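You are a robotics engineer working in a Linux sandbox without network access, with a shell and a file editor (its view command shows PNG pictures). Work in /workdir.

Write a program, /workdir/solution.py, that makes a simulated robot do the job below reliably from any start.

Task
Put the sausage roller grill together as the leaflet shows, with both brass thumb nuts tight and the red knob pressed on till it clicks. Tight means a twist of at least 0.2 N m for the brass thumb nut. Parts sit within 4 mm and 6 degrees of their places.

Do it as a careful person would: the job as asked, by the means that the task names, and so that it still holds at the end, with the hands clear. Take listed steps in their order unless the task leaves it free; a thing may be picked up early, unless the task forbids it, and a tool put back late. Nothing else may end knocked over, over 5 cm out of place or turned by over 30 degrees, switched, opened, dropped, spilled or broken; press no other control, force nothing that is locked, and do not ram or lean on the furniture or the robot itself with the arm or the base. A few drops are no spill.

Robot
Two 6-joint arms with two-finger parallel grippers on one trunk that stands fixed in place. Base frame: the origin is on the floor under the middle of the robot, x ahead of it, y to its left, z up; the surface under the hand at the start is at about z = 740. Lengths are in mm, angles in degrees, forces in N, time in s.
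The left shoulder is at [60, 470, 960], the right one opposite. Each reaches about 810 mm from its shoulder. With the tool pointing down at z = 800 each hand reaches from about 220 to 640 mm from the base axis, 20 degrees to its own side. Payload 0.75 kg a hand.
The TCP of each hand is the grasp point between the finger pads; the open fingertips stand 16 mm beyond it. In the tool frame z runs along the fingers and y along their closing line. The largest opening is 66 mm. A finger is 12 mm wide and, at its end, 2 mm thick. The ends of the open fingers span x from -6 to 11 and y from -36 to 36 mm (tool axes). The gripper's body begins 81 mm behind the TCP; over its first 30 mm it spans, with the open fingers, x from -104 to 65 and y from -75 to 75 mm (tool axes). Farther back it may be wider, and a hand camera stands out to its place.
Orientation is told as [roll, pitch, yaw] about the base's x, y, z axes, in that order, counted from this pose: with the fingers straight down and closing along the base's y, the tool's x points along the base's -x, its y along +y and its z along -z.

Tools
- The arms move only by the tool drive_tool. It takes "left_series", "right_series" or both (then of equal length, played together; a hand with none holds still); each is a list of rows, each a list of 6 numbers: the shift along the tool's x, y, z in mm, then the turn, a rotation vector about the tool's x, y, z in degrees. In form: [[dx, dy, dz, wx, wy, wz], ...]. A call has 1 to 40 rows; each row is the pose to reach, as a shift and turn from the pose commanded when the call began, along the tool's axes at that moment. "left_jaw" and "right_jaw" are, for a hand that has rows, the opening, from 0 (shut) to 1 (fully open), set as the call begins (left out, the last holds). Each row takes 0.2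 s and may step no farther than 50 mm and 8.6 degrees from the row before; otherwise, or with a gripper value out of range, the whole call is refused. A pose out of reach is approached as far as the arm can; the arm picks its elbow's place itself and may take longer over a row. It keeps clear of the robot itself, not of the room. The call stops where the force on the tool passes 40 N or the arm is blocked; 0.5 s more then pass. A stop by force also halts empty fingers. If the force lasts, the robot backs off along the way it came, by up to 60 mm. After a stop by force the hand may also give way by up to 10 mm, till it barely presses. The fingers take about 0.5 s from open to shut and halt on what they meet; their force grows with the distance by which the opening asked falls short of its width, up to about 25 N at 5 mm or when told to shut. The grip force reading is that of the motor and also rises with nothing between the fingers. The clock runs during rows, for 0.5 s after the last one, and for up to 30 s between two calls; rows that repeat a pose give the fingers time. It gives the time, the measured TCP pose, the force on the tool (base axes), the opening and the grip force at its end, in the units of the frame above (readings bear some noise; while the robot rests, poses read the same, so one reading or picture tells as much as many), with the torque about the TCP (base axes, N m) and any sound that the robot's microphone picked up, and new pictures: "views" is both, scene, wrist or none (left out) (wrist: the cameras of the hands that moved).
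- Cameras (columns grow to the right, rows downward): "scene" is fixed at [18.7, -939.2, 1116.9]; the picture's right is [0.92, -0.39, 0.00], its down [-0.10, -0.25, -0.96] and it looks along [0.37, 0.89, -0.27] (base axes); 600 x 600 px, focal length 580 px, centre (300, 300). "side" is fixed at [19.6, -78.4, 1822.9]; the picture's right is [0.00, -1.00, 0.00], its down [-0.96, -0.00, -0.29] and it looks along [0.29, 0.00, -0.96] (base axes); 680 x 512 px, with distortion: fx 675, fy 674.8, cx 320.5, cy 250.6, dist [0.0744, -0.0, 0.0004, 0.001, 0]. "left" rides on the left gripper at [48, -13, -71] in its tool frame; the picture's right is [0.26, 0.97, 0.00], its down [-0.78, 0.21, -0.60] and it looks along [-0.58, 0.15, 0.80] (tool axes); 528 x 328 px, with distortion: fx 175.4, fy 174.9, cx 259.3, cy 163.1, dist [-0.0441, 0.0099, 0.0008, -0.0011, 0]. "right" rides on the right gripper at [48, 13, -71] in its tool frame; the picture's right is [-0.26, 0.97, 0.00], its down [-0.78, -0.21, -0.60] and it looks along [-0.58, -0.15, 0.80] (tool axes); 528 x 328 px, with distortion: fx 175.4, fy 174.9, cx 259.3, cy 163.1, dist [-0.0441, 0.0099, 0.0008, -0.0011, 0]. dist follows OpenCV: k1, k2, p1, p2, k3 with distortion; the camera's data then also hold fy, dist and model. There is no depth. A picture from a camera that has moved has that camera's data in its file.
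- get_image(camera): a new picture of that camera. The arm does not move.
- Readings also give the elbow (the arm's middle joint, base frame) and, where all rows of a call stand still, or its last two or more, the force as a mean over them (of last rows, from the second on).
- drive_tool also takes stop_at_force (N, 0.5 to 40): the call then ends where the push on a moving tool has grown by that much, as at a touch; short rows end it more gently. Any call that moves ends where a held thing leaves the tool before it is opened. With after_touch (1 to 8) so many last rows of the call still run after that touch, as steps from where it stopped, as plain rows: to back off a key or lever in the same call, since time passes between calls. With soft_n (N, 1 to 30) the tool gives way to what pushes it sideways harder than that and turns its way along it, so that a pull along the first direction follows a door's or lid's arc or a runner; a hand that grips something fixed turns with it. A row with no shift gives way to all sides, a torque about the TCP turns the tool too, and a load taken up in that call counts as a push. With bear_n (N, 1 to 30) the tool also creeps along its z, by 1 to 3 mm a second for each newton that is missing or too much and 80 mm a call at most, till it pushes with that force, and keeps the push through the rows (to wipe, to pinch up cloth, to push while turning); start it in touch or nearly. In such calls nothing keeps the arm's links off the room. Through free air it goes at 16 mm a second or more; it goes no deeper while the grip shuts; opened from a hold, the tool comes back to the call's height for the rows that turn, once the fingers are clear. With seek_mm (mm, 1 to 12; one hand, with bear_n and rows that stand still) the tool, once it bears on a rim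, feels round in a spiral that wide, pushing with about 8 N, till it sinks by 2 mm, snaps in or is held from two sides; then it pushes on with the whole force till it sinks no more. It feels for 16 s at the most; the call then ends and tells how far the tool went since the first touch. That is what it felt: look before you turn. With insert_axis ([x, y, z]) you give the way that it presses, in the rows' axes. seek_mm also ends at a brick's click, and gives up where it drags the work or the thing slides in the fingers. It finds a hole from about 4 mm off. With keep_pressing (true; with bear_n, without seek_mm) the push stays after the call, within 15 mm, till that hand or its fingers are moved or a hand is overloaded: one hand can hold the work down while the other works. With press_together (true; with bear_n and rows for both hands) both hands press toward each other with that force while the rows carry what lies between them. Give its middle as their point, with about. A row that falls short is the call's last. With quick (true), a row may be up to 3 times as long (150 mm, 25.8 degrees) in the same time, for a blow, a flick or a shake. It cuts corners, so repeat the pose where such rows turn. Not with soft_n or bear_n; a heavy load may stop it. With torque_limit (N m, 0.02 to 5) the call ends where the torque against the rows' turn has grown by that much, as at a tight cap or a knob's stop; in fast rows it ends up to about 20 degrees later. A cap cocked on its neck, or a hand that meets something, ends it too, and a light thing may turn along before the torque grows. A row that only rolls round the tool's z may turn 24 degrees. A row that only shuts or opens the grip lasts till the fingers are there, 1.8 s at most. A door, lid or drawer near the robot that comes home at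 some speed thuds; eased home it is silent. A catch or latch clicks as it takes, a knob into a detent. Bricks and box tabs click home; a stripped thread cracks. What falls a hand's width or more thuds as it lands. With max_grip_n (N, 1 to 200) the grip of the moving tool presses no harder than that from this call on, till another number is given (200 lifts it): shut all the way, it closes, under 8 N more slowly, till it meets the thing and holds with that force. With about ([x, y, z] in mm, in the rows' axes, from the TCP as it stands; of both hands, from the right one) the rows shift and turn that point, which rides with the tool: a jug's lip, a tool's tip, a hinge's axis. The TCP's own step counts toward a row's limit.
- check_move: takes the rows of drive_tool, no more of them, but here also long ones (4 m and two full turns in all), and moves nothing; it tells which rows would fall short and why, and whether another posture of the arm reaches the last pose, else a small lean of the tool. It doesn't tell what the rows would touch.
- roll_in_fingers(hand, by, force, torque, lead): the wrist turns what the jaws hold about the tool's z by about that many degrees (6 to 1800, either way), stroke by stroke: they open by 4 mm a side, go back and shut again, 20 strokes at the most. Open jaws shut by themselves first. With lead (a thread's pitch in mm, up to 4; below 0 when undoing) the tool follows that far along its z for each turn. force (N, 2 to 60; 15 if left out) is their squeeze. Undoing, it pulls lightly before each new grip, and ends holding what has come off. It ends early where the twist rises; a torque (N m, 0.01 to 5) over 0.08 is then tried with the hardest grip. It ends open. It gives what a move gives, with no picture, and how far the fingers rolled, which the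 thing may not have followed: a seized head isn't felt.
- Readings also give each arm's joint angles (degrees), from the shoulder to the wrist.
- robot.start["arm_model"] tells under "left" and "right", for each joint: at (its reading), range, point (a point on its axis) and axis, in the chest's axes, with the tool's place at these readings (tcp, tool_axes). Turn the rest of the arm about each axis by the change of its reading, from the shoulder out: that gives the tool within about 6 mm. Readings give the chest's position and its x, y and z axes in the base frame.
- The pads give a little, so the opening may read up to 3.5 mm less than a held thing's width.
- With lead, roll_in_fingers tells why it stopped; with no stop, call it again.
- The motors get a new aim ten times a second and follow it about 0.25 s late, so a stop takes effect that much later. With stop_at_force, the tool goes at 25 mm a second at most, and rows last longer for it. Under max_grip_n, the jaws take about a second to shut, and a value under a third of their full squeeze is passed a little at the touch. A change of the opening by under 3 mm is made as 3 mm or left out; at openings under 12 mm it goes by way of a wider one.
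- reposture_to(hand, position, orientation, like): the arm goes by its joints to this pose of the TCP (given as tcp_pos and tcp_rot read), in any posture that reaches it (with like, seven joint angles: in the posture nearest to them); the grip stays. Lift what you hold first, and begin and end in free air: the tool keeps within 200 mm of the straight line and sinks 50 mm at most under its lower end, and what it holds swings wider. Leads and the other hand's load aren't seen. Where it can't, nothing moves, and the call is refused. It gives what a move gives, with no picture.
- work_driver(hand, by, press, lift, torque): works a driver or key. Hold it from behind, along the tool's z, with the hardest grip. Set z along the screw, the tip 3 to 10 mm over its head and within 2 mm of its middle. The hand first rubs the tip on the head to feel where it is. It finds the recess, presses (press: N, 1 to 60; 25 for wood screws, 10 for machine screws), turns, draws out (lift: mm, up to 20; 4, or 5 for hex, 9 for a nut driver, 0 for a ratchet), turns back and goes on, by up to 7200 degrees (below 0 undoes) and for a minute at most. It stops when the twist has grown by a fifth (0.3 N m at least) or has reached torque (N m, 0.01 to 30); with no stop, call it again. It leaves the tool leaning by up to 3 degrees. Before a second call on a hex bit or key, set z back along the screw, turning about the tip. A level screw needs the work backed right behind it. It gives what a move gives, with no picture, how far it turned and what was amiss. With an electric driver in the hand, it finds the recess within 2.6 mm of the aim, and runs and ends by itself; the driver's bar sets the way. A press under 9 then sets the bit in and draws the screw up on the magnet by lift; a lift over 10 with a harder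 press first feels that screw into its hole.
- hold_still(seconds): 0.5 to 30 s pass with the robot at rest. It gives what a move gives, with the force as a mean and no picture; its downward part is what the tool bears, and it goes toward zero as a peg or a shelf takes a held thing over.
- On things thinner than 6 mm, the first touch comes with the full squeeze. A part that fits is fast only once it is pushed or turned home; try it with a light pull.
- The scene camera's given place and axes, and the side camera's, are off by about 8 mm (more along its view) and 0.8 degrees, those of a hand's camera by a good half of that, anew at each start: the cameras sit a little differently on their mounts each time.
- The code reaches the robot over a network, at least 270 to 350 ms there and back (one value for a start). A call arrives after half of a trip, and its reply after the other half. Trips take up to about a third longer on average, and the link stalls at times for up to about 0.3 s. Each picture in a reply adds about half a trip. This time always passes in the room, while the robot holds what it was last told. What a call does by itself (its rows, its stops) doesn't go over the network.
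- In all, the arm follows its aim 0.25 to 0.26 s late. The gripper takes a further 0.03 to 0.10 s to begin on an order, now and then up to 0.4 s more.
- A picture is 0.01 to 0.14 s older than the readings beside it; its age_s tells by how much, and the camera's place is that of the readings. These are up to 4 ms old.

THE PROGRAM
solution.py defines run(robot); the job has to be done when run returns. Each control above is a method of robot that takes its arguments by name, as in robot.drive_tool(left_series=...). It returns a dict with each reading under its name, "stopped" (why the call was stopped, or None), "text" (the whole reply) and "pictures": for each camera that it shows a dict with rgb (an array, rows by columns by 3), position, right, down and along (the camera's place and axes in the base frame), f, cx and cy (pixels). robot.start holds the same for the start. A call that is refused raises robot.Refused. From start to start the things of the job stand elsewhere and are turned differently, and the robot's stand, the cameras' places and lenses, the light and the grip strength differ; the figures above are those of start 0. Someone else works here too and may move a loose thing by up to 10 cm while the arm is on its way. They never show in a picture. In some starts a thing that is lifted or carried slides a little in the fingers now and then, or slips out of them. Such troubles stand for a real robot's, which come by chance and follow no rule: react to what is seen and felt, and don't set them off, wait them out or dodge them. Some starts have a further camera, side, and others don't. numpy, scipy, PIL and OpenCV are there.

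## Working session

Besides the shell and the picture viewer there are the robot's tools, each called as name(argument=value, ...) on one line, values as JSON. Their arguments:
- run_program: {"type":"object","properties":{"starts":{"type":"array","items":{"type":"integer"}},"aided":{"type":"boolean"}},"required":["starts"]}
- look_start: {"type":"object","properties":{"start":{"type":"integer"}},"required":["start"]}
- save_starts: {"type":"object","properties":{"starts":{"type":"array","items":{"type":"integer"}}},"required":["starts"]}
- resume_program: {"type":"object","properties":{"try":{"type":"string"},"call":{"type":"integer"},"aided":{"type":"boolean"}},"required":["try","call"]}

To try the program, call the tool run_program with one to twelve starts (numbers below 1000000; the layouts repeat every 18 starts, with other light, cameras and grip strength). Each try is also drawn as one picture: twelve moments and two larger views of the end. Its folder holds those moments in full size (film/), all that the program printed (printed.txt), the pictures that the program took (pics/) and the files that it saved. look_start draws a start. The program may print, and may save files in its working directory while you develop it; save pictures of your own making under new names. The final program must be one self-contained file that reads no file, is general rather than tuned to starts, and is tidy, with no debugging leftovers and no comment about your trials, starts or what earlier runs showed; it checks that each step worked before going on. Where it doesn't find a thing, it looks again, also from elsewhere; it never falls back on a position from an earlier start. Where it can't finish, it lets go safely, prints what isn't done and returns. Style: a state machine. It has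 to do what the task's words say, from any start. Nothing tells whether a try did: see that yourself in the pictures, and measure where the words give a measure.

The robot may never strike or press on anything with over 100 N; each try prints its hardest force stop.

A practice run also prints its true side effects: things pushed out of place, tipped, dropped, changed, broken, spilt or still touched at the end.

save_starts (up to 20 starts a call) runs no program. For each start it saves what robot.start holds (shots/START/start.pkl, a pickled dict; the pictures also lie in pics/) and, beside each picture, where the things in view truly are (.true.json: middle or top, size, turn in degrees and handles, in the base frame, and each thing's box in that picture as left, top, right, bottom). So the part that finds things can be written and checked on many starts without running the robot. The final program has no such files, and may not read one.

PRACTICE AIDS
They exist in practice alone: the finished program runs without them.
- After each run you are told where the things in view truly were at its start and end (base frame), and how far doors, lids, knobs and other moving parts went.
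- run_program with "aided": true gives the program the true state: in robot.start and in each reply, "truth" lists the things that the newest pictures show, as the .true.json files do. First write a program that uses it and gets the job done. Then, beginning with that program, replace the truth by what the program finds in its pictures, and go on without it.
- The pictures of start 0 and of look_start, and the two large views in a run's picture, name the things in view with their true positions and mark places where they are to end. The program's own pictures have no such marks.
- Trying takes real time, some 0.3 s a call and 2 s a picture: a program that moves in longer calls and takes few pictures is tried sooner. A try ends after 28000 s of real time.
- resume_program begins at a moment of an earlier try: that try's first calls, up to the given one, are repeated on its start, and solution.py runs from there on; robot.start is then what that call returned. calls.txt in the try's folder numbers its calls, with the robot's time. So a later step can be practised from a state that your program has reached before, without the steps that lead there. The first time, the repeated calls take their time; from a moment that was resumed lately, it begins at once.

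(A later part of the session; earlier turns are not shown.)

```bash
cd /workdir && cat src/f_*.py
```

```text
# ---------------------------------------------------------------- what is known of the world

JOINT_DOUBT = [1.2, 0.8, 0.8, 3.5, 2.5, 3.0]
BASE_DOUBT = [4.0, 4.0, 2.5, 0.5, 0.5, 0.3]
SLACK_DOUBT = np.array([0.7, 0.7, 0.6, 0.25, 0.25, 0.15])
MOUNT_DOUBT = [3.0, 3.0, 3.0, 0.3, 0.3, 0.3]
TABLE_RIM = np.array([55.0, 140.0])
CHART_ORIGIN, CHART_CELLS, CELL = np.array([160.0, -720.0]), (160, 350), 4.0
# For each kind: the inset of its probes and the yaws to try them at.
SEARCH = {"board": (14, range(-90, 90, 2)), "body": (6, range(-90, 90, 6)), "pan": (4, range(-180, 180, 4)),
          "cradle": (4, range(-90, 90, 3)), "roller": (3, range(-90, 90, 4)), "bar": (3, range(-90, 90, 3)),
          "nut": (3, (0,)), "knob": (3, (0,))}
# The ways of lying, as yaw and roll, that the probes cannot tell apart.
ALIKE = {"body": [(yaw, 0) for yaw in range(0, 360, 15)], "bar": [(0, 0), (0, 90)],
         "nut": [(0, 0), (0, 180), *itertools.product(range(0, 360, 30), (56, 90))],
         "knob": [(0, 0), *itertools.product(range(0, 180, 30), (90,))]}


def resting(shift, yaw):
    """The doubt about a thing that lies flat."""
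    return np.array([shift, shift, 0.3, 0.15, 0.15, yaw])


# How far a part may have moved, in steps; the share of its edges that has to fit; and what a further step has to add.
Doubt = collections.namedtuple("Doubt", "steps needed bias")
UNMOVED = Doubt([np.zeros(6)], 0.3, 0.0)
MAY_HAVE_MOVED = Doubt([resting(1.5, 1), resting(7, 5)], 0.42, 0.0)
LIKELY_UNMOVED = Doubt([resting(0.3, 0.1), resting(7, 5)], 0.33, 0.12)
MAY_HAVE_SLID = Doubt([(1.0, 0, 1.0, 0.35, 2.0, 0.35), (5.0, 0, 5.0, 0.5, 8.0, 0.5)], 0.28, 0.0)
LIKELY_SEATED = Doubt([(0.5, 0.5, 0.4, 0.2, 0.2, 0.3), (4, 4, 8, 4, 4, 3)], 0.42, 0.1)


def carried(basis, start, end):
    """A twist about the point start, told about the point end."""
    return np.r_[basis[:3] + np.cross(basis[3:].T * RAD, end - start).T, basis[3:]]


def probes(things, inset):
    """Spots on top of some (shape, pose) pairs just inside their outline, and just outside it: x, y, z, material, sign."""
    eye = 1e5 * Z
    half = np.max([np.abs(apply(pose, shape.points)[:, :2]).max(0) for shape, pose in things], axis=0) + inset + 12
    grid = np.stack(np.meshgrid(*(np.arange(-h, h, 2.0) for h in half), [0], indexing="ij"), -1)[:, :, 0]
    depth, material, _ = (a.reshape(grid.shape[:2]) for a in cast_all(things, eye, unit(grid.reshape(-1, 3) - eye)))
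    height, main = np.maximum(1e5 - depth, -20), np.bincount(material[material > 0]).argmax()
    inward, outward = (2 * cv2.distanceTransform(m.astype(np.uint8), cv2.DIST_L2, 3) for m in (material > 0, material == 0))
    groups = [(np.abs(inward - inset - 2) <= 2) & (material == main), (inward >= inset) & (material != main)]
    groups = [np.c_[grid[g][:, :2], height[g], material[g], np.ones(g.sum())] for g in groups]
    ring, nearby = np.abs(outward - inset - 3) <= 2, cv2.dilate(height, np.ones((inset + 7, inset + 7)))
    groups.append(np.c_[grid[ring][:, :2], nearby[ring], np.tile([main, -1], (ring.sum(), 1))])
    shuffle = np.random.default_rng(0).permutation
    return np.concatenate([shuffle(group)[:count] for group, count in zip(groups, (60, 16, 60))])


class Thing:
    """A part, whose pose is kept in the frame of whatever holds it: an arm, another part or the room."""

    def __init__(self, kind, slot):
        self.kind, self.shape, self.slot = kind, SHAPES[kind], slot
        self.local, self.holder, self.known, self.met = np.eye(4), None, False, False
        self.agreement, self.seen = 0.0, 0

    @property
    def pose(self):
        return self.local if self.holder is None else self.holder.pose @ self.local

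    @property
    def position(self):
        return self.pose[:3, 3]

    @property
    def middle(self):
        return apply(self.pose, (self.shape.low + self.shape.high) / 2)


class World:
    """A Kalman filter over the arms' errors and the parts' poses, fed with edges in the hands' pictures."""

    def __init__(self, arms, kinds):
        self.arms = arms
        for index, arm in enumerate(arms):
            arm.slot = 24 * index
        self.things = [Thing(kind, 24 * len(arms) + 6 * index) for index, kind in enumerate(kinds)]
        doubts = np.r_[np.tile(np.r_[JOINT_DOUBT, BASE_DOUBT, SLACK_DOUBT, MOUNT_DOUBT], len(arms)), np.ones(6 * len(kinds))]
        self.covariance = np.diag(doubts ** 2)

    def all(self, kind):
        return [thing for thing in self.things if thing.kind == kind]

    def known(self):
        return [thing for thing in self.things if thing.known and getattr(thing.holder, "known", True)]

    def family(self, thing):
        """A part, and those that it carries."""
        return [thing] + [other for other in self.things if other.holder is thing and other.known]

    def basis(self, item):
        """The twist of a part or a tool, about its origin, for each number of the state."""
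        basis = np.zeros((6, len(self.covariance)))
        if isinstance(item, Arm):
            pose, rates = forward(item.base, item.joints + item.offsets)
            basis[:, item.slot:item.slot + 18] = np.c_[rates, carried(np.eye(6), item.base[:3, 3], pose[:3, 3]), np.eye(6)]
        elif item is not None:
            holder = np.eye(4) if item.holder is None else item.holder.pose
            basis = carried(self.basis(item.holder), holder[:3, 3], item.position)
            basis[:, item.slot:item.slot + 6] = np.kron(np.eye(2), holder[:3, :3])
        return basis

    def correct(self, step):
        for arm in self.arms:
            offsets, base, slack, mount = step[arm.slot:arm.slot + 24].reshape(4, 6)
            arm.offsets, arm.slack = arm.offsets + offsets, arm.slack + slack
            arm.base, arm.mount = nudged(arm.base, base), nudged(arm.mount, mount)
        for thing in self.things:
            thing.local = nudged(thing.local, step[thing.slot:thing.slot + 6])

    def snapshot(self):
        return self.covariance.copy(), [(item, dict(vars(item))) for item in (*self.arms, *self.things)]

    def restore(self, snapshot):
        self.covariance = snapshot[0].copy()
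        for item, values in snapshot[1]:
            vars(item).update(values)

    def put(self, thing, pose, doubt, holder=None):
        """Starts afresh with a part's pose, given in the frame of its holder."""
        span = slice(thing.slot, thing.slot + 6)
        self.covariance[span], self.covariance[:, span] = 0, 0
        thing.local, thing.holder, thing.known, thing.met = pose, holder, True, True
        self.loosen(thing, doubt)

    def loosen(self, thing, doubt):
        """Allows for a part having moved, along the axes of its holder."""
        span = slice(thing.slot, thing.slot + 6)
        self.covariance[span, span] += np.diag(np.square(doubt))

    def attach(self, thing, holder):
        """From now on the part moves with another holder."""
        pose, outer = thing.pose, np.eye(4) if holder is None else holder.pose
        relative = self.basis(thing) - carried(self.basis(holder), outer[:3, 3], pose[:3, 3])
        change = np.eye(len(self.covariance))
        change[thing.slot:thing.slot + 6] = np.kron(np.eye(2), outer[:3, :3].T) @ relative
        self.covariance = change @ self.covariance @ change.T
        thing.local, thing.holder = inverse(outer) @ pose, holder

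    def age(self, arm):
        """What the joint offsets do not explain fades as the arm moves on."""
        moved = difference(arm.reading, arm.seen_from)
        keep = 0.96 * np.exp(-norm(moved[:3]) / 200 - norm(moved[3:]) / 120)
        span = slice(arm.slot + 12, arm.slot + 18)
        self.covariance[span] *= keep
        self.covariance[:, span] *= keep
        self.covariance[span, span] += np.diag(SLACK_DOUBT ** 2 * (1 - keep ** 2))
        arm.slack, arm.seen_from = arm.slack * keep, arm.reading

    def scenery(self):
        """Shape, pose and owner of all that may be in view."""
        return ([(thing.shape, thing.pose, thing) for thing in self.known()]
                + [(shape, pose, arm) for arm in self.arms for shape, pose in arm.outfit()])

    def edges(self, arm, group):
        """The edges of some parts or fingers in the arm's picture, and how they shift with the state."""
        scene = [entry for entry in self.scenery() if entry[0] is not HAND or entry[2] is not arm]
        wanted = [i for i, (shape, _, owner) in enumerate(scene) if owner in group and shape is not HAND]
        edges = Edges(arm.picture, arm.camera, [entry[:2] for entry in scene], wanted)
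        eye = carried(self.basis(arm), arm.pose[:3, 3], arm.camera[:3, 3])
        eye[:, arm.slot + 18:arm.slot + 24] = np.kron(np.eye(2), arm.pose[:3, :3])
        rates = -edges.jacobian(arm.camera[:3, 3]) @ eye
        for index in np.unique(edges.owner):
            owner, rows = scene[index][2], edges.owner == index
            rates[rows] += edges.jacobian(owner.pose[:3, 3])[rows] @ self.basis(owner)
        edges.owners = np.array([entry[2] for entry in scene], object)[edges.owner]
        return edges, rates

    def match(self, arm, group, needed=0.3):
        """Fits a group to the arm's picture. Gives the fit's merit, or None and changes nothing."""
        before = self.snapshot()
        values, vectors = np.linalg.eigh(self.covariance)
        root = vectors * np.sqrt(np.maximum(values, 1e-10))
        moved, reach = np.zeros(len(root)), None
        for thing in group:
            thing.seen, thing.agreement = 0, 0.0
        while True:
            edges, rates = self.edges(arm, group)
            if len(rates) < 8:
                self.restore(before)
                return None
            rates = rates @ root
            first = reach is None
            reach = np.clip(2.5 * np.percentile(np.linalg.norm(rates, axis=1), 85) + 2, 4, 36) if first else max(4, reach / 3)
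            strength, ways = np.linalg.eigh(rates.T @ rates / len(rates))
            ways = ways[:, strength > min(strength[-1] / 2, (0.4 if reach > 4 else 0.02) ** 2)]
            edges.search(arm.picture, reach)
            step, gained = edges.solve(rates @ ways, -moved @ ways, np.eye(ways.shape[1]), np.geomspace(reach / 3.5, 0.8, 8),
                                       starts=int(min(120, reach ** 2 / 4)) if first and reach > 4 else 1)
            moved += ways @ step
            self.correct(root @ ways @ step)
            if reach <= 4:
                break
        worth = np.where(edges.telling, 1.0, 0.25)
        report = [(item, worth[edges.owners == item].sum(), (worth * edges.weight)[edges.owners == item].sum()) for item in group]
        fits = (worth @ edges.weight) / worth.sum() >= needed
        if fits:
            spread = root @ ways
            self.covariance -= spread @ (np.eye(len(gained)) - np.linalg.inv(np.eye(len(gained)) + gained)) @ spread.T
        else:
            self.restore(before)
        for item, seen, agreed in report:
            item.seen, item.agreement = seen, agreed / max(seen, 1e-6)
        self.last_edges = edges
        return worth @ (edges.weight - 0.4) - moved @ moved if fits else None

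    def observe(self, arm, but=None):
        """Works in what the arm's newest picture shows of its fingers, and of the known parts but one."""
        self.age(arm)
        if not any(thing.holder is arm for thing in self.things):
            self.match(arm, [arm])
        settled = [thing for thing in self.known() if not but or but not in (thing, thing.holder)]
        if settled:
            self.match(arm, settled)

    def track(self, arm, thing, doubt):
        """Fits a part that may have moved, and tells whether it was seen."""
        before, best = self.snapshot(), (-np.inf, None)
        for rank, step in enumerate(doubt.steps):
            self.loosen(thing, step)
            merit = self.match(arm, self.family(thing), doubt.needed)
            log(f'      track {thing.kind} {rank} {thing.agreement:.2f}/{thing.seen:.0f}', merit and round(merit, 1), difference(thing.local, dict(before[1])[thing]["local"]).round(1))
            handicap = rank * (3.5 + doubt.bias * sum(member.seen for member in self.family(thing)))
            if merit is not None and merit - handicap > best[0]:
                best = merit - handicap, self.snapshot()
            self.restore(before)
        self.restore(best[1] or before)
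        return best[1] is not None

    def candidates(self, arm, thing, count):
        """The places where the colours in the arm's picture suit a part best, as (x, y, yaw)."""
        picture, camera = arm.picture, arm.camera
        height, (inset, yaws) = BOARD_TOP + ROLLER_RADIUS * (thing.kind == "roller"), SEARCH[thing.kind]
        yaws = np.add(yaws, yaw_of(thing.pose))
        outline = [(other.shape, other.local) for other in self.family(thing)[1:]]
        if thing.kind != "cradle" or len(outline) < 3:
            outline.append((thing.shape, np.eye(4)))
        spots = probes(outline, inset)
        coarse = np.stack(np.meshgrid(np.arange(2, picture.width, 4), np.arange(2, picture.height, 4)), -1)
        scene = [(shape, pose) for shape, pose, owner in self.scenery() if owner is not thing and shape is not HAND]
        behind = cast_all(scene, camera[:3, 3], picture.rays(coarse.reshape(-1, 2)) @ camera[:3, :3].T)[1]

        @functools.cache
        def votes(material):
            telling = (behind == BLUE) | ((behind == NOTHING) & (material != STEEL))
            telling = cv2.resize(telling.reshape(coarse.shape[:2]).astype(np.float32), (picture.width, picture.height))
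            return np.where(picture.looks_like(material), telling, -telling)

        cells = CHART_ORIGIN + CELL * np.indices(CHART_CELLS).reshape(2, -1).T
        pad = int(np.linalg.norm(spots[:, :2], axis=1).max() / CELL) + 2

        @functools.cache
        def chart(material, z):
            local = apply(inverse(camera), np.c_[cells, np.full(len(cells), z)])
            pixels = picture.project(local)
            layer = picture.read(votes(material), pixels.reshape(*CHART_CELLS, 2))
            return np.pad(layer * (picture.shows(pixels) & (local[:, 2] > 0)).reshape(CHART_CELLS), pad)

        @functools.cache
        def evidence(material, z, sign):
            return chart(material, z) if sign > 0 else -np.minimum(chart(material, z), chart(material, BOARD_TOP))

        scores = np.zeros((len(yaws), *CHART_CELLS), np.float32)
        for score, yaw in zip(scores, yaws):
            corners = np.rint(spots[:, :3] @ turn(yaw * Z).T / CELL).astype(int) + pad
            for (i, j, _), (_, _, z, material, sign) in zip(corners, spots):
                layer = evidence(int(material), height + 6 * round(z / 6), sign)
                score += layer[i:i + CHART_CELLS[0], j:j + CHART_CELLS[1]] / len(spots)
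        best, found = scores.max(0), []
        board = self.all("board")[0]
        if board.known:
            beyond = np.abs(apply(inverse(board.pose), np.c_[cells, 0 * cells[:, 0]])[:, :2]) - BOARD_HALF
            best[(beyond > (0 if thing.kind in ("body", "cradle") else TABLE_RIM)).any(1).reshape(CHART_CELLS)] = -1
        for _ in range(count):
            i, j = np.unravel_index(cv2.blur(best, (3, 3)).argmax(), CHART_CELLS)
            found.append((float(best[i, j]), *(CHART_ORIGIN + CELL * np.array([i, j])), yaws[scores[:, i, j].argmax()]))
            best[max(i - 5, 0):i + 6, max(j - 5, 0):j + 6] = -1
        return found

    def lying(self, kind, x, y, rotation):
        """The pose of a part that lies on the board or the table with its middle over a spot."""
        shape, (board,), (cradle,) = SHAPES[kind], self.all("board"), self.all("cradle")
        if kind in ("board", "body", "pan", "cradle"):
            return frame((x, y, BOARD_TOP), rotation)
        if kind == "roller" and cradle.known and cradle.shape.gap_to_box(apply(inverse(cradle.pose), (x, y, BOARD_TOP))) < 2:
            return frame((x, y, BOARD_TOP + CRADLE_HEIGHT), rotation)
        on_board = (np.abs(apply(inverse(board.pose), (x, y, 0))[:2]) < BOARD_HALF).all()
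        middle = rotation @ (shape.low + shape.high) / 2
        height = (BOARD_TOP if on_board else TABLE_TOP) - (shape.skin @ rotation[2]).min()
        return frame((x - middle[0], y - middle[1], height), rotation)

    def choose(self, arm, thing, guesses, needed):
        """Tries several (pose, doubt) pairs for a part, and keeps the one that fits the arm's picture best."""
        thing.known = False
        before, best = self.snapshot(), (-np.inf, None)
        others = [(other.shape, other.pose) for other in self.known() if other.kind != "board"]
        for pose, doubt in guesses:
            self.put(thing, pose, doubt)
            merit = self.match(arm, self.family(thing), needed)
            if merit is not None and merit > best[0] and gap_between([(thing.shape, thing.pose)], others) > -2.5:
                best = merit, self.snapshot()
            self.restore(before)
        self.restore(best[1] or before)
        return thing.known

    def guesses(self, kind, x, y, yaw):
        for extra, roll in ALIKE.get(kind, [(0, 0)]):
            doubt = resting(20, 6) if kind in ("board", "body") else resting(3 + SEARCH[kind][0], 3)
            if kind in ("nut", "knob") and roll % 180:
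                doubt[2:] = 1, 3, 3, 12
            yield self.lying(kind, x, y, turn((yaw + extra) * Z) @ turn(roll * X)), doubt

    def find(self, arm, thing):
        """Looks for a part anywhere in the arm's picture."""
        thing.known = False
        found = self.candidates(arm, thing, 3)
        least, needed = 0.3 if thing.kind in ("board", "body") else 0.45, 0.47 if thing.kind in ("body", "cradle") else 0.56
        spots = [spot for score, *spot in found if score > max(least, found[0][0] - 0.15)]
        return self.choose(arm, thing, [guess for spot in spots for guess in self.guesses(thing.kind, *spot)], needed)
```

```bash
cd /workdir && cat src/g_*.py src/h_*.py
```

```text
# ---------------------------------------------------------------- looking and travelling

KINDS = ["board", "cradle", "body", "pan", "bar", "bar", "knob", "nut", "nut"] + ["roller"] * 5
TRAVEL_FLOOR = BOARD_TOP + 165
CLOSE_LOOK = {"body": 320, "cradle": 360, "pan": 320, "roller": 280, "bar": 300, "nut": 170, "knob": 190}
IN_CRADLE = (0.5, 2, 0.3, 0.3, 0.3, 0.5)
SIGHT = unit([-0.19, 0, 1])
VIEW_SPOTS = [(-20, 0), (-20, 280), (-50, -330), (-140, -110), (90, -380), (-140, 140), (-150, -440), (100, -140), (100, 140),
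              (-150, 420), (30, -530), (100, 420)]


class Cell:
    """Both arms in the world that they know."""

    def __init__(self, robot):
        self.sounds = []
        self.left, self.right = self.arms = Arm(robot, "left", self.sounds), Arm(robot, "right", self.sounds)
        self.left.partner, self.right.partner = self.right, self.left
        self.world, self.looker, self.attempt, self.failures = World(self.arms, KINDS), None, None, []
        self.board, self.cradle, self.body = (self.world.all(kind)[0] for kind in ("board", "cradle", "body"))

    def load(self, arm):
        return next((thing for thing in self.world.things if thing.holder is arm), None)

    def clearance(self, arm, pose, opening, ignore=()):
        """The least gap that the hand would leave to the things around it."""
        others = [(thing.shape, thing.pose) for thing in self.world.known() if thing not in ignore and thing.holder is not arm]
        return gap_between(arm.outfit(pose, opening), others + [(ROOM, self.board.pose)] * self.board.known)

    def travel(self, arm, pose, alone=False, **options):
        """Goes up, over everything on the board, and down to a pose."""
        def raised(pose):
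            load = [(thing.shape, pose @ thing.local) for thing in self.world.things if thing.holder is arm]
            lowest = min(apply(place, shape.skin)[:, 2].min() for shape, place in arm.outfit(pose) + load)
            return shifted(pose, max(0.0, TRAVEL_FLOOR - lowest) * Z)

        if not alone and norm((arm.partner.pose - pose)[:2, 3]) < 340:
            self.park(arm.partner)
        way = [arm.begin()]
        for goal, straight in ((raised(arm.pose), True), (raised(pose), False), (pose, True)):
            if norm(difference(goal, arm.placed(way[-1]))) > 0.5:
                way += arm.route(way[-1], goal, straight)
        arm.follow(way[1:], **options)

    def park(self, arm):
        pose = frame((330, 420 * arm.side, 1040), pointing(-15 * arm.side))
        if norm((arm.pose - pose)[:3, 3]) > 40:
            self.travel(arm, pose, alone=True)

    def viewpoint(self, arm, target, distance):
        """A pose, as steep as may be, from which a target shows clear of the fingers."""
        away = target - arm.shoulder[:3, 3]
        ways = sorted(itertools.product(range(-4, 57, 4), (1, 0.85, 0.7)), key=lambda way: way[0] - 100 * way[1])
        for tilt, share in ways:
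            rotation = pointing(-15 * arm.side, tilt, np.arctan2(away[1], away[0]) / RAD)
            pose = frame(target - rotation @ (share * distance * SIGHT + arm.mount[:3, 3]), rotation)
            if arm.margin(pose) > 8 and self.clearance(arm, pose, OPEN) > 15:
                return pose
        return None

    def look(self, arm, thing=None, doubt=UNMOVED):
        """Takes a picture, and tells whether a part that may have moved was seen in it."""
        self.looker = arm
        arm.take_picture()
        self.world.observe(arm, thing)
        for t in self.world.known():  # DEV
            if thing not in (t, t.holder) and t.seen > 25 and t.agreement < 0.33: log(f'      ODD {t.kind} {t.agreement:.2f}/{t.seen:.0f}')
        return thing is None or self.world.track(arm, thing, doubt)

    def mind(self, thing):
        """Follows the body or the cradle where it no longer fits the newest picture."""
        if thing.seen > 40 and thing.agreement < 0.45 and not self.world.track(self.looker, thing, LIKELY_UNMOVED):
            raise Trouble(f"the {thing.kind} has been moved")

    def view(self, target, distance, *sought):
        """Looks at a place from above with the free hand that is nearer, and tells whether that worked."""
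        for arm in sorted(self.arms, key=lambda arm: norm(arm.shoulder[:3, 3] - target) + 30 * arm.side):
            pose = None if self.load(arm) else self.viewpoint(arm, target, distance)
            if pose is not None:
                self.travel(arm, pose, jaw=OPEN)
                return self.look(arm, *sought)
        return False

    def find_board(self):
        """Has each hand in turn look over the whole board, which shows how its arm is set."""
        for arm in (self.right, self.left):
            for x, y, tilt in itertools.product((260, 320), (170, 280, 60), (6, 13)):
                self.travel(arm, frame((x, y * arm.side, 1100), pointing(-15 * arm.side, tilt)), jaw=OPEN)
                if self.board.known:
                    if self.look(arm, self.board, UNMOVED._replace(needed=0.58)):
                        break
                elif self.look(arm) and self.world.find(arm, self.board):
                    break
            else:
                raise Trouble("the board was not found")

    def spot(self, thing):
        """Looks for a part in the newest picture, and makes sure of it from right above."""
        if not self.world.find(self.looker, thing):
            return False
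        thing.known = False
        log('    spotted', thing.kind, thing.middle.round(), f'{thing.agreement:.2f}/{thing.seen:.0f}')
        return self.view(thing.middle, CLOSE_LOOK[thing.kind]) and self.world.find(self.looker, thing)

    def locate(self, thing):
        """Looks for a part all over the board, beginning where it was last."""
        spots = [apply(self.board.pose, (x, y, 0)) for x, y in VIEW_SPOTS]
        if thing.met:
            last = np.r_[thing.middle[:2], BOARD_TOP]
            spots = [last] + sorted(spots, key=lambda spot: norm(spot - last))
        thing.known, thing.local, thing.holder = False, thing.pose, None
        fresh = norm(difference(self.looker.reading, self.looker.seen_from)) < 1
        if fresh and thing is not self.body and self.spot(thing):
            return
        for distance, spot in itertools.product((370, 260), spots):
            if self.view(spot, distance) and self.spot(thing):
                return
        raise Trouble(f"the {thing.kind} was not found")

    def confirm(self, thing, doubt=MAY_HAVE_MOVED):
        """Sees whether a part is still about where it was, and looks for it if not."""
        if not (thing.known and self.view(thing.middle, CLOSE_LOOK[thing.kind], thing, doubt._replace(needed=0.45))):
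            self.locate(thing)

    def survey(self):
        self.find_board()
        for roller, seat in zip(self.world.all("roller"), SEATS):
            self.world.put(roller, seat, IN_CRADLE, self.cradle)
        for thing in self.world.things:
            if not thing.known:
                self.locate(thing)
                log('  located', thing.kind, thing.middle.round(), round(yaw_of(thing.pose)), round(angle_between(thing.pose[:3, 2], Z)), f'{thing.agreement:.2f}/{thing.seen:.0f}')


# ---------------------------------------------------------------- choosing grips

Grip = collections.namedtuple("Grip", "pose width cost")
Stance = collections.namedtuple("Stance", "cost arm grip place", defaults=(np.inf, None, None, None))
STANDOFF, PICK_LIFT, PICK_SPARE, NUT_GAPE = 45.0, 30.0, 14.0, 42.0
by_cost = operator.itemgetter(0)


def grips_at(kind, point, closing, width, depth, leans, cost=0.0, pad=PAD_MIDDLE, signs=(1,)):
    """Grips from above on a point of a part, leaning about the closing line, with the tips a depth below it."""
    for lean, sign in itertools.product(leans, signs):
        approach = turn(lean * closing) @ -Z
        rotation = np.c_[np.cross(sign * closing, approach), sign * closing, approach]
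        beyond = min(depth, (depth - 5 * abs(np.sin(lean * RAD))) / max(np.cos(lean * RAD), 0.1))
        pose = frame(point - rotation @ (pad, 0, FINGERTIP - beyond), rotation)
        if gap_between([(HAND, pose)], [(SHAPES[kind], np.eye(4))]) > 5:
            yield Grip(pose, width, cost)


def pokes_at(point, azimuths, cost=0.0):
    """Ways to have the tips of the shut fingers at a point."""
    for yaw, (tilt, azimuth) in itertools.product(range(0, 360, 90), [(0, 0), *itertools.product(range(6, 49, 6), azimuths)]):
        rotation = pointing(yaw, tilt, azimuth)
        yield Grip(frame(point - rotation @ (PAD_MIDDLE + 1, 0, FINGERTIP), rotation), 0.0, cost)


def spins(axis, step):
    return [frame(rotation=turn(angle * axis)) for angle in range(0, 360, step)]


GRIPS = {"pan": [*grips_at("pan", np.array([-104.7, 0, 11]), X, 26.1, 7, range(-45, 46, 5), signs=(1, -1)),
                 *grips_at("pan", np.array([93, 0, 10.5]), X, 2.5, 6.5, range(-30, 31, 5), 2.0, signs=(1, -1))],
         "roller": [grip for s in (0, -10, 10, -20, 20) for grip in
                    grips_at("roller", s * Y, X, 25, 7, range(-40, 41, 10), (s / 14) ** 2)],
         "bar": [grip for s in (0, -20, 20, -40, 40) for grip in
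                 grips_at("bar", np.array([s, 0, 7]), Y, 15.4, 5.5, range(-50, 51, 10), (s / 25) ** 2)],
         "nut": [*grips_at("nut", 11.5 * Z, Y, 26, 7.5, range(-130, 131, 5), pad=0)],
         "knob": [*grips_at("knob", 15 * Z, Y, 35, 8, range(-130, 131, 5), pad=1),
                  *grips_at("knob", 18.5 * Z, Y, 35, 3.5, range(-30, 31, 3), 1.5, pad=2)]}
POKES = {"pan": [*pokes_at(np.array([-126, 0, 9]), range(0, 360, 45)), *pokes_at(np.array([80, 0, 8]), range(0, 360, 45), 0.5)],
         "knob": [*pokes_at((KNOB_HEIGHT + 3) * Z, (0,))]}
SYMMETRIES = {"pan": [np.eye(4)], "bar": spins(Z, 180), "nut": spins(Z, 15), "knob": spins(Z, 10),
              "roller": [flip @ spin for flip in spins(Z, 180) for spin in spins(Y, 10)]}
YAW_PERIOD = {"pan": 360, "roller": 180, "bar": 180, "nut": 1, "knob": 1}


def gape(grip, spare):
    """The opening that leaves a part free; the gripper cannot go straight to a narrow one."""
    return max(grip.width + spare, 13.0) if grip.width else 0.0


def effort(arm, *poses, steepest=62):
    """How awkward the first pose is for an arm; infinite where it cannot take them all."""
    wrist = poses[0][:3, 3] - HAND_LENGTH * poses[0][:3, 2] - arm.shoulder[:3, 3]
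    if poses[0][2, 2] > -np.cos(steepest * RAD) or wrist @ wrist > (UPPER_ARM + FOREARM + 10) ** 2:
        return np.inf
    joints = np.array([arm.solve(pose) for pose in poses])
    margins = np.minimum(joints - JOINT_RANGE[:, 0], JOINT_RANGE[:, 1] - joints).min(0)
    if margins.min() < 4 or np.ptp(joints, axis=0).max() > 50 or not all(map(arm.keeps_off_trunk, poses)):
        return np.inf
    lean, stretch = angle_between(poses[0][:3, 2], -Z), max(0, -40 - joints[:2, 2].min())
    return (lean / 22) ** 2 + (stretch / 12) ** 2 + (np.maximum(0, 20 - margins) ** 2).sum() / 100 + abs(joints[0, 5]) / 400


class Planner:
    """Finds the grips, and the changes of grip, that take a part from where it is to its place."""

    def __init__(self, cell, thing):
        self.cell, self.thing = cell, thing

    def offers(self, grips):
        return [Stance(grip.cost, arm, grip) for arm in self.cell.arms for grip in grips]

    def best(self, offers, pose, lift=PICK_LIFT, spare=PICK_SPARE):
        """Which arm and grip suit the part best at a pose, with room to lift it and to come and go."""
        ranked = []
        for (cost, arm, grip, _), symmetry in itertools.product(offers, SYMMETRIES[self.thing.kind]):
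            tool = pose @ symmetry @ grip.pose
            cost += effort(arm, tool, shifted(tool, lift * Z), shifted(tool, -STANDOFF * tool[:3, 2]))
            cost += 2.5 * sum(other is arm and norm(difference(tool, failed)) < 16 for other, failed in self.cell.failures)
            ranked.append(Stance(cost, arm, grip, pose @ symmetry))
        best = Stance()
        for cost, arm, grip, place in sorted(ranked, key=by_cost):
            if cost >= best.cost:
                break
            tool, opening = place @ grip.pose, gape(grip, spare)
            gap = self.cell.clearance(arm, tool, opening, [self.thing])
            cost += max(0, 5 - gap) ** 2 / 12
            ways = tool @ frame(-10 * Z), tool @ frame(-28 * Z), shifted(tool, lift / 2 * Z)
            if gap > -0.5 and cost < best.cost:
                if all(self.cell.clearance(arm, way, opening, [self.thing]) > min(gap, 3) - 1 for way in ways):
                    best = Stance(cost, arm, grip, place)
        return best

    def each(self, pose, weight, *room):
        """For each arm and grip that can have the part at a pose, the best stance."""
        found = (self.best([offer._replace(cost=0)], pose, *room) for offer in self.offers(GRIPS[self.thing.kind]))
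        return [stance._replace(cost=weight * (stance.cost + stance.grip.cost)) for stance in found if stance.arm]

    def meeting(self, giver, taker):
        """Poses of the part as each hand holds it, for passing it from one to the other in the air."""
        give, take = giver.grip, taker.grip
        apart = []
        for symmetry in SYMMETRIES[self.thing.kind]:
            other = symmetry @ take.pose
            tips, wrists = (norm(apply(give.pose, along * Z) - apply(other, along * Z)) for along in (9, -HAND_LENGTH))
            if tips > 24 and 190 < wrists < 400:
                gap = gap_between(giver.arm.outfit(give.pose, give.width + 14), taker.arm.outfit(other, take.width + 24))
                if gap > 7:
                    apart.append((max(0, 14 - gap) / 5, symmetry))
        best = (np.inf, None, None)
        rolls = range(-60, 61, 15) if self.thing.kind == "roller" else (0,)
        for x, yaw, roll in itertools.product((340, 400), range(0, 360, 20), rolls if apart else ()):
            place = frame((x, 0, TRAVEL_FLOOR + 30), turn(yaw * Z) @ turn(roll * Y))
            held = place @ give.pose
            first = effort(giver.arm, held, held @ frame(-80 * Z), steepest=75)
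            for cost, symmetry in apart if first < best[0] else ():
                tool = place @ symmetry @ take.pose
                if (apply(tool, -HAND_LENGTH * Z) - apply(held, -HAND_LENGTH * Z))[1] * taker.arm.side > 100:
                    cost += first + effort(taker.arm, tool, tool @ frame(-80 * Z), steepest=75)
                    best = min(best, (cost, place, place @ symmetry), key=by_cost)
        return best[1:]

    def free_spots(self, arms, roll=0):
        """Poses on the board, clear of everything else and well apart, the handiest for some arms first."""
        board, thing, taken = self.cell.board, self.thing, []
        others = [(other.shape, other.pose) for other in self.cell.world.known() if other not in (thing, board)]
        turns = [turn(yaw * Z) @ turn(roll * X) for yaw in range(0, 360 if roll else YAW_PERIOD[thing.kind], 90)]
        spots = []
        for rotation in turns:
            skin = thing.shape.skin @ rotation.T
            room, height = BOARD_HALF - np.abs(skin[:, :2]).max(0) - 4, -skin[:, 2].min()
            spots += [board.pose @ frame((x, y, height), rotation) for x in range(-144, 145, 12) for y in range(-420, 421, 15)
                      if abs(x) < room[0] and abs(y) < room[1]]
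        spots.sort(key=lambda spot: 0.1 * norm(spot[:3, 3] - thing.position)
                   + sum(max(60, abs(norm(spot[:3, 3] - arm.shoulder[:3, 3]) - 460)) for arm in arms))
        for least, spot in itertools.product((12, 4), spots):
            if all(norm(difference(spot, other)) > 35 for other in taken) and gap_between([(thing.shape, spot)], others) > least:
                taken.append(spot)
                yield spot

    def way_station(self, picks, takers, spots):
        """The cheapest plan that puts the part down at one of some spots, where one of the takers can have it."""
        best = (np.inf, None)
        doubled = [[stance._replace(cost=2 * stance.cost) for stance in side] for side in (picks, takers)]
        for spot in spots:
            down, up = (self.best(side, spot) for side in doubled)
            if down.arm and up.arm:
                pick = next(pick for pick in picks if pick.arm is down.arm and pick.grip is down.grip)
                best = min(best, ((down.cost + up.cost) / 2, [pick, down, None]), key=by_cost)
        return best

    def plan(self, goals, lift, spare, detour):
        """The stance for picking the part up and those that follow it, for the cheapest of some (cost, goal) pairs.

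        The last is None where the part is to be put down on the way, which costs a detour. Gives None if there is no way.
        """
        picks = self.each(self.thing.pose, 0.5)
        places = [place._replace(cost=place.cost + cost) for cost, goal in goals for place in self.each(goal, 1.5, lift, spare)]
        pairs = sorted(((pick.cost + place.cost, pick, place) for pick in picks for place in places), key=by_cost)
        best = next(((cost, [pick, place]) for cost, pick, place in pairs if pick.arm is place.arm and pick.grip is place.grip),
                    (np.inf, None))
        for cost, pick, place in pairs if self.thing.kind not in ("nut", "knob") else ():
            if cost + 5 < best[0] and pick.arm is not place.arm:
                give, take = self.meeting(pick, place)
                if give is not None:
                    best = cost + 5, [pick, pick._replace(place=give), place._replace(place=take), place]
        if pairs and best[0] > pairs[0][0] + detour and (self.thing.kind != "roller" or not best[1]):
            arms = [stance.arm for stance in pairs[0][1:]]
            cost, plan = self.way_station(picks, places, itertools.islice(self.free_spots(arms), 8))
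            best = min(best, (cost + detour, plan), key=by_cost)
        if picks and self.thing.kind in ("nut", "knob") and angle_between(self.thing.pose[:3, 2], Z) > 10:
            steep = self.offers([grip for grip in GRIPS[self.thing.kind] if grip.pose[2, 2] < -0.6])
            for roll in (0, 90):
                if not best[1]:
                    best = self.way_station(picks, steep, itertools.islice(self.free_spots([picks[0].arm], roll), 16))
        return best[1]

    def set_aside(self, arm):
        """Where the arm can put down the part that it holds, which may have to swing between the pads as it lands."""
        pad = frame((PAD_MIDDLE, 0, FINGERTIP - 4))
        swings = [(angle, pad @ frame(rotation=turn(angle * Y)) @ inverse(pad)) for angle in range(-75, 76, 15)]
        offers = [Stance((angle / 12) ** 2, arm, Grip(inverse(swung @ self.thing.local), arm.gripped, 0)) for angle, swung in swings]
        stances = [self.best(offers, spot) for spot in itertools.islice(self.free_spots([arm]), 10)]
        return min(stances, key=by_cost, default=Stance())

    def strokes(self, seat):
        """For screwing: the arm, the grip, and the angles about the stud between which that grip can turn."""
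        runs, angles = [], np.arange(-360, 361, 6)
        for _, arm, grip, _ in self.offers([grip for grip in GRIPS["nut"] if grip.pose[2, 2] < -0.5]):
            tools = [seat @ flat(0, 0, 0, angle) @ grip.pose for angle in angles[:60]]
            free = [effort(arm, tool, shifted(tool, 9 * Z)) < np.inf and arm.solve(shifted(tool, 6 * Z))[2] > -54
                    and self.cell.clearance(arm, tool, NUT_GAPE, [self.thing]) > 1 for tool in tools]
            lean = angle_between(grip.pose[:3, 2], -Z)
            for fine, run in itertools.groupby(range(len(angles)), key=lambda index: free[index % 60]):
                run = angles[list(run)]
                half = min(np.ptp(run) / 2, 180 if lean < 1 else 54)
                if fine and half > 10:
                    runs.append((lean - 2 * half, arm, grip, run.mean() + half, run.mean() - half))
        if not runs:
            raise Trouble("the nut cannot be reached for screwing")
        return min(runs, key=by_cost)[1:]
```

```bash
cd /workdir && cat src/i_*.py src/j_*.py
```

```text
# ---------------------------------------------------------------- picking up, passing on and putting down

IN_HAND = np.array([1.0, 0.3, 1.0, 0.7, 2.0, 0.7])


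class Handler(Cell):
    """Takes parts up, and changes the grip on them."""

    def close_in(self, thing, stance):
        """From the standoff: brings the open fingers round a part and shuts them on it."""
        arm, grip = stance.arm, stance.grip
        arm.move(*(thing.pose @ grip.pose @ frame(-back * Z) for back in (STANDOFF - 8, 14)), speed=0.5)
        if not self.look(arm, thing):
            raise Trouble(f"the {thing.kind} is no longer between the fingers")
        arm.move(thing.pose @ grip.pose, speed=0.15)
        arm.settle(thing.pose @ grip.pose, within=(0.9, 0.9, 1.5), tries=3)
        tool = inverse(thing.pose) @ arm.pose
        if norm((tool - grip.pose)[:3, 3]) > 4:
            raise Trouble(f"the fingers did not get to the {thing.kind}")
        arm.grip(0, rows=4)
        log('  gripped', thing.kind, arm.opening, difference(tool, grip.pose).round(1))
        if not -4 < arm.opening - grip.width < 2.5:
            raise Trouble(f"the grip on the {thing.kind} missed")
        closing, arm.gripped = grip.pose[:3, 1], arm.opening
        tool = frame(tool[:3, 3] - closing * (closing @ (tool - grip.pose)[:3, 3]), swing(tool[:3, 1], closing) @ tool[:3, :3])
        self.world.put(thing, inverse(tool), IN_HAND, arm)

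    def pick(self, thing, stance):
        arm, grip = stance.arm, stance.grip
        thing.local = thing.local @ inverse(thing.pose) @ stance.place
        self.attempt = arm, stance.place @ grip.pose
        self.travel(arm, stance.place @ grip.pose @ frame(-STANDOFF * Z), jaw=gape(grip, PICK_SPARE))
        if not self.look(arm, thing, MAY_HAVE_MOVED):
            raise Trouble(f"the {thing.kind} has been moved")
        if self.clearance(arm, thing.pose @ grip.pose, gape(grip, PICK_SPARE), [thing]) < -2:
            raise Trouble(f"there is no room for the fingers at the {thing.kind}")
        self.close_in(thing, stance)
        arm.move(shifted(arm.pose, PICK_LIFT * Z), speed=0.4)
        self.check_load(thing)

    def check_load(self, thing):
        """Sees how a part lies in the fingers by now."""
        arm = thing.holder
        if arm.opening < arm.gripped - 5:
            raise Dropped(f"the {thing.kind} is no longer in the fingers")
        if not self.look(arm, thing, MAY_HAVE_SLID):
            raise Trouble(f"the {thing.kind} has shifted in the fingers")

    def let_go(self, thing, opening, holder=None):
        """Opens the fingers a little and draws them back."""
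        arm = thing.holder
        self.world.attach(thing, holder)
        arm.grip(opening)
        arm.move(arm.pose @ frame(-STANDOFF * Z), speed=0.5)

    def hand_over(self, thing, give, take):
        giver, taker = give.arm, take.arm
        held, wanted = give.place @ inverse(thing.local), take.place @ take.grip.pose
        self.travel(taker, shifted(wanted @ frame(-80 * Z), 90 * taker.side * Y), alone=True, jaw=take.grip.width + 24)
        self.travel(giver, shifted(held, 70 * giver.side * Y), alone=True)
        giver.move(held)
        self.check_load(thing)
        thing.local = thing.local @ inverse(give.place) @ take.place
        if gap_between(giver.outfit(), taker.outfit(thing.pose @ take.grip.pose)) < 2:
            raise Trouble(f"the {thing.kind} has slid too far to be passed on")
        taker.move(thing.pose @ take.grip.pose @ frame(-80 * Z), thing.pose @ take.grip.pose @ frame(-STANDOFF * Z))
        if not self.look(taker, thing, MAY_HAVE_SLID):
            raise Trouble(f"the {thing.kind} was not seen in the other hand")
        self.close_in(thing, take)
        giver.grip(give.grip.width + 16)
        giver.move(giver.pose @ frame(-70 * Z), shifted(giver.pose @ frame(-80 * Z), 90 * giver.side * Y))
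        self.check_load(thing)
        self.park(giver)

    def put_down(self, thing, stance):
        arm, tool = stance.arm, stance.place @ stance.grip.pose
        lowest = apply(tool @ thing.local, thing.shape.skin)[:, 2].min()
        self.travel(arm, shifted(tool, (BOARD_TOP + 25 - lowest) * Z))
        if self.look(arm, thing, MAY_HAVE_SLID) and norm(difference(tool @ thing.local, stance.place)[3:]) < 8:
            tool = stance.place @ inverse(thing.local)
        if arm.move(shifted(tool, -1 * Z), speed=0.15, stop_at_force=25):
            arm.settle(tool, within=(1.5, 1.5, 1.5), tries=2)
        place = shifted(stance.place, (arm.pose - tool)[:3, 3] * (1, 1, 0))
        self.let_go(thing, gape(stance.grip, 12))
        self.world.put(thing, place, resting(2, 1.5))
        if not self.look(arm, thing, MAY_HAVE_MOVED):
            self.locate(thing)

    def back_off(self, arm):
        """Opens a hand that carries nothing, and draws it back from whatever it is at."""
        if not self.load(arm):
            if arm.opening > 5:
                arm.grip(min(arm.opening + 8, OPEN))
            arm.move(arm.pose @ frame(-STANDOFF * Z), speed=0.5)


# ---------------------------------------------------------------- fitting parts to the body

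# For each kind: the room to lift it, the spare opening to let it go, the heights of the rims that it has to pass, the points
# on it that have to be in line there, their play along the body's axes, and how loosely the part lies once it is let go.
Fit = collections.namedtuple("Fit", "lift spare rims points play loose")
FITS = {"pan": Fit(70, 6, (WALL_TOP, LIP_TOP), rectangle((94, 77)), (1.6, 1.0, 3.0), (2, 1, 0, 0, 0, 0.4)),
        "roller": Fit(42, 4, (WALL_TOP + 10.5,), (-78 * Y, 78 * Y), (1.8, 0.7, 3.0), (0.5, 0.5, 0, 0, 0, 0)),
        "bar": Fit(32, 8, (STUD_TOP, PIN_TOP), (-STUD_X * X, STUD_X * X), (0.8, 0.8, 3.0), (0.3, 0.3, 0, 0, 0, 0)),
        "nut": Fit(14, 8, (STUD_TOP,), (0 * X,), (0.6, 0.6, 2.2), (0, 0, 1.5, 1, 1, 0)),
        "knob": Fit(18, 7, (SPINDLE[2],), (0 * X,), (0.6, 0.6, 2.2), (0, 0, 2.5, 1, 1, 0))}
NUDGES = [0 * X, 0 * X] + [heading(angle) for angle in (90, 270, 0, 180)]
ON_ITS_STUD = Doubt([(0.1, 0.1, 0.8, 0.2, 0.2, 0)], 0.3, 0.0)
PITCH, THREAD = 1.0, 6.5
SNUG, FIRM, TIGHT = 0.15, 0.26, 0.36


class Fitter(Handler):
    """Lowers parts into their places, and makes them fast."""

    def tool_for(self, thing, place):
        """The pose of the tool that has the part in it at a place on the body."""
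        return self.body.pose @ place @ inverse(thing.local)

    def misses(self, thing, place):
        """How far the part's leading points are from where they would be at a place, along the body's axes."""
        points = FITS[thing.kind].points
        return apply(inverse(self.body.pose) @ thing.pose, points) - apply(place, points)

    def sits(self, thing, place, within):
        """Whether a part is within so much of a place on the body, whichever way round it lies."""
        if thing.kind != "roller" and angle_between(thing.pose[:3, 2], self.body.pose[:3, 2]) > 5:
            return False
        return any((np.abs(self.misses(thing, place @ symmetry)) < within).all() for symmetry in SYMMETRIES[thing.kind])

    def arrive(self, thing, place):
        """Brings the held part to a pose high over the body, and sees the body past it."""
        arm = thing.holder
        self.travel(arm, self.tool_for(thing, place))
        self.check_load(thing)
        self.mind(self.body)
        aside = 25 * unit(arm.pose[:3, 1] * (1, 1, 0))
        for side in (1, -1):
            pose = shifted(self.tool_for(thing, place), side * aside + 8 * Z)
            if self.body.seen < 45 and arm.margin(pose) > 12:
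                arm.move(pose, speed=0.5)
                self.look(arm)
                self.mind(self.body)
                log('  aside', side, f'{self.body.agreement:.2f}/{self.body.seen:.0f}')

    def steer(self, thing, place):
        """Brings the held part to a pose over the body, by sight."""
        arm, fit = thing.holder, FITS[thing.kind]
        arm.move(self.tool_for(thing, place), speed=0.25)
        for _ in range(3):
            arm.settle(self.tool_for(thing, place), fit.play, apply(thing.local, fit.points), self.body.pose[:3, :3], 3)
            self.check_load(thing)
            self.mind(self.body)
            log('  steer', self.misses(thing, place).round(1).tolist(), f'{self.body.agreement:.2f}/{self.body.seen:.0f}')
            if np.linalg.norm(self.misses(thing, place) / fit.play, axis=1).max() < 1.6:
                return

    def pass_rim(self, thing, place, rim):
        """Lowers the held part past a rim. Where it lands on it, feels around for the way in, then tries a little aside."""
        arm, height = thing.holder, rim - place[2, 3]
        for nudge in NUDGES:
            tool = self.tool_for(thing, place)
            if arm.margin(tool) < 0 or self.clearance(arm, tool, arm.opening, [thing]) < -2.5:
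                raise Trouble(f"the {thing.kind} lies too badly in the fingers")
            self.steer(thing, shifted(place, nudge + (height + 3.5) * Z))
            below = self.tool_for(thing, shifted(place, nudge + max(height - 8, min(height - 6.5, -1.5)) * Z))
            for width, deeper in ((1, 0), (2, 4)):
                arm.wiggle(shifted(below, -deeper * Z), width)
                self.check_load(thing)
                log('  lowered', (self.misses(thing, place) - height * Z).round(1).tolist(), arm.force)
                if self.misses(thing, place)[:, 2].max() < height - 2.5:
                    return
            arm.move(shifted(arm.pose, (height + 6 - self.misses(thing, place)[:, 2].min()) * Z), speed=0.25)
        raise Trouble(f"the {thing.kind} would not go in")

    def insert(self, thing, stance):
        """Brings the held part to the stance's place on the body and lets it go there."""
        arm, fit, place = thing.holder, FITS[thing.kind], stance.place
        self.attempt = arm, self.body.pose @ place @ stance.grip.pose
        self.arrive(thing, shifted(place, (fit.rims[0] + 26 - place[2, 3]) * Z))
        for rim in fit.rims:
            if rim != LIP_TOP or place[0, 3] > -8:
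                self.pass_rim(thing, place, rim)
        while (height := self.misses(thing, place)[:, 2].max()) > 1.5:
            arm.wiggle(self.tool_for(thing, shifted(place, max(height - 16, -1) * Z)), 0.5, rows=8)
            log('  down', self.misses(thing, place).round(1).tolist(), arm.force)
            if self.misses(thing, place)[:, 2].max() > height - 1.5:
                break
        self.let_go(thing, gape(stance.grip, fit.spare), self.body)
        self.world.put(thing, place, fit.loose, self.body)
        return self.look(arm, thing, LIKELY_SEATED)

    def poke(self, thing, pose):
        """Brings the shut fingers to where they can push a part, and gives the arm."""
        planner = Planner(self, thing)
        stance = planner.best(planner.offers(POKES[thing.kind]), pose, 10)
        if not stance.arm:
            raise Trouble(f"the {thing.kind} cannot be reached for pushing")
        arm, tool = stance.arm, inverse(pose) @ stance.place @ stance.grip.pose
        log('poke', arm.name, angle_between(stance.grip.pose[:3, 2], -Z), stance.grip.pose[:3, 3])
        self.travel(arm, thing.pose @ tool @ frame(-STANDOFF * Z), jaw=0)
        self.look(arm)
        arm.move(thing.pose @ tool, speed=0.25)
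        arm.settle(thing.pose @ tool, within=(1.2, 1.2, 1.5), tries=3)
        return arm

    def slide_home(self, pan, seat):
        """Pushes the pan along the bay up to the lip."""
        arm, ahead = self.poke(pan, self.body.pose @ seat), self.body.pose[:3, 0]
        gaps = (gap_between(arm.outfit(shifted(arm.pose, step * ahead)), [(pan.shape, pan.pose)]) for step in range(30))
        free = next((step for step, gap in enumerate(gaps) if gap < 0.5), 0)
        start, way = arm.pose, -self.misses(pan, seat)[:, 0].mean()
        arm.move(shifted(start, (free + way - 1) * ahead), speed=0.15)
        log('  pushed', free, way, (arm.pose - start)[:3, 3] @ ahead, arm.force)
        arm.bear(4, ahead, rows=8)
        pushed = np.clip((arm.pose - start)[:3, 3] @ ahead - free, 0, way)
        log('  pushed', free, way, (arm.pose - start)[:3, 3] @ ahead, arm.force)
        arm.move(shifted(arm.pose, -7 * ahead), shifted(arm.pose, -7 * ahead) @ frame(-STANDOFF * Z), speed=0.5)
        self.world.put(pan, shifted(pan.local, pushed * X), FITS["pan"].loose, self.body)
        self.look(arm, pan, LIKELY_SEATED)

    def press(self, knob):
        """Presses the knob down with the fingertips, and tells whether it has clicked or bears the hardest push."""
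        arm = self.poke(knob, knob.pose)
        before = arm.pose
        for push in (24, 30):
            arm.bear(push, -Z, rows=16)
            log('  pressed', difference(arm.pose, before).round(1), arm.force, arm.sounds)
            if self.clicked():
                break
        borne = arm.force[2]
        arm.move(shifted(arm.pose, 6 * Z), before @ frame(-STANDOFF * Z), speed=0.5)
        self.world.loosen(knob, FITS["knob"].loose)
        self.look(arm, knob, LIKELY_SEATED)
        return self.clicked() or borne > 25

    def clicked(self):
        return any(re.search("snap|click", sound) for sound in self.sounds)

    def screw(self, nut, seat):
        """Turns a nut down its stud, stroke by stroke, and tells whether it got tight."""
        arm, grip, first, last = Planner(self, nut).strokes(self.body.pose @ seat)
        log('strokes', arm.name, angle_between(grip.pose[:3, 2], -Z), first, last)

        def tool(angle, height):
            return self.body.pose @ seat @ flat(0, 0, height, angle) @ grip.pose

        def angle_now():
            middle = (first + last) / 2
            return middle + wrap(yaw_of(inverse(tool(middle, 0) @ inverse(grip.pose)) @ arm.pose @ inverse(grip.pose)))

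        def arc(end, height, lead=0.0):
            arm.begin()
            angles = np.linspace(angle_now(), end, int(abs(end - angle_now()) / 8) + 2)
            return [arm.solve(tool(angle, height + lead * (angle - angles[0]) / 360)) for angle in angles[1:]]

        def tighten(height):
            """Turns on in small steps for as long as the nut resists, and tells whether it is tight."""
            twists = []
            for angle in np.arange(angle_now() - 4, last - 1, -4):
                arm.follow([arm.solve(tool(angle, height))] * 2)
                twists.append(arm.torque @ arm.reading[:3, 2] / grip.pose[2, 2])
                log(f'    tighten {angle:.0f}', difference(arm.pose, tool(angle, height)).round(1), arm.force, arm.torque, round(twists[-1], 2), arm.opening)
                if twists[-1] > TIGHT or sum(twist > FIRM for twist in twists) > 2:
                    return True
                if len(twists) > 2 and max(twists[-3:]) < 0.7 * SNUG:
                    break
            return False

        self.attempt = arm, tool(first, THREAD)
        self.travel(arm, tool(first, THREAD) @ frame(-STANDOFF * Z), jaw=NUT_GAPE)
        self.look(arm, nut, LIKELY_SEATED)
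        self.mind(self.body)
        arm.move(tool(first, self.misses(nut, seat)[0, 2]), speed=0.25)
        turned, tight = 0, False
        while not tight and turned < 360 * (THREAD / PITCH + 3):
            if not self.look(arm, nut, ON_ITS_STUD):
                raise Trouble("the nut is no longer between the fingers")
            height = float(np.clip(self.misses(nut, seat)[0, 2], 0, THREAD + 2))
            arm.settle(tool(first, height), within=(0.9, 0.9, 1.5), tries=3)
            log('  at', difference(arm.pose, tool(first, height)).round(1))
            if norm((arm.pose - tool(first, height))[:3, 3]) > 3.5:
                raise Trouble("the fingers did not get to the nut")
            arm.grip(0, rows=4)
            if abs(arm.opening - grip.width) > 3:
                raise Trouble("the grip on the nut missed")
            for _ in range(6):
                free = arm.follow(arc(last, height, PITCH), torque_limit=SNUG)
                log(f'  stroke h {height:.1f} {nut.agreement:.2f} w {arm.opening} to {angle_now():.0f}', difference(arm.pose, tool(angle_now(), height))[:3].round(1), arm.force, arm.torque, round(arm.torque @ arm.reading[:3, 2] / grip.pose[2, 2], 2))
                tight = not free and tighten(height)
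                if free or tight or angle_now() < last + 12:
                    break
            turned += first - last
            height = max(0, height - PITCH * (first - angle_now()) / 360)
            self.world.put(nut, shifted(seat, height * Z), (0.3, 0.3, 0.5, 0.5, 0.5, 0.1), self.body)
            arm.grip(NUT_GAPE)
            if not tight:
                arm.follow(arc(first, height))
        arm.move(arm.pose @ frame(-STANDOFF * Z), speed=0.5)
        self.look(arm, nut, LIKELY_SEATED)
        return tight
```

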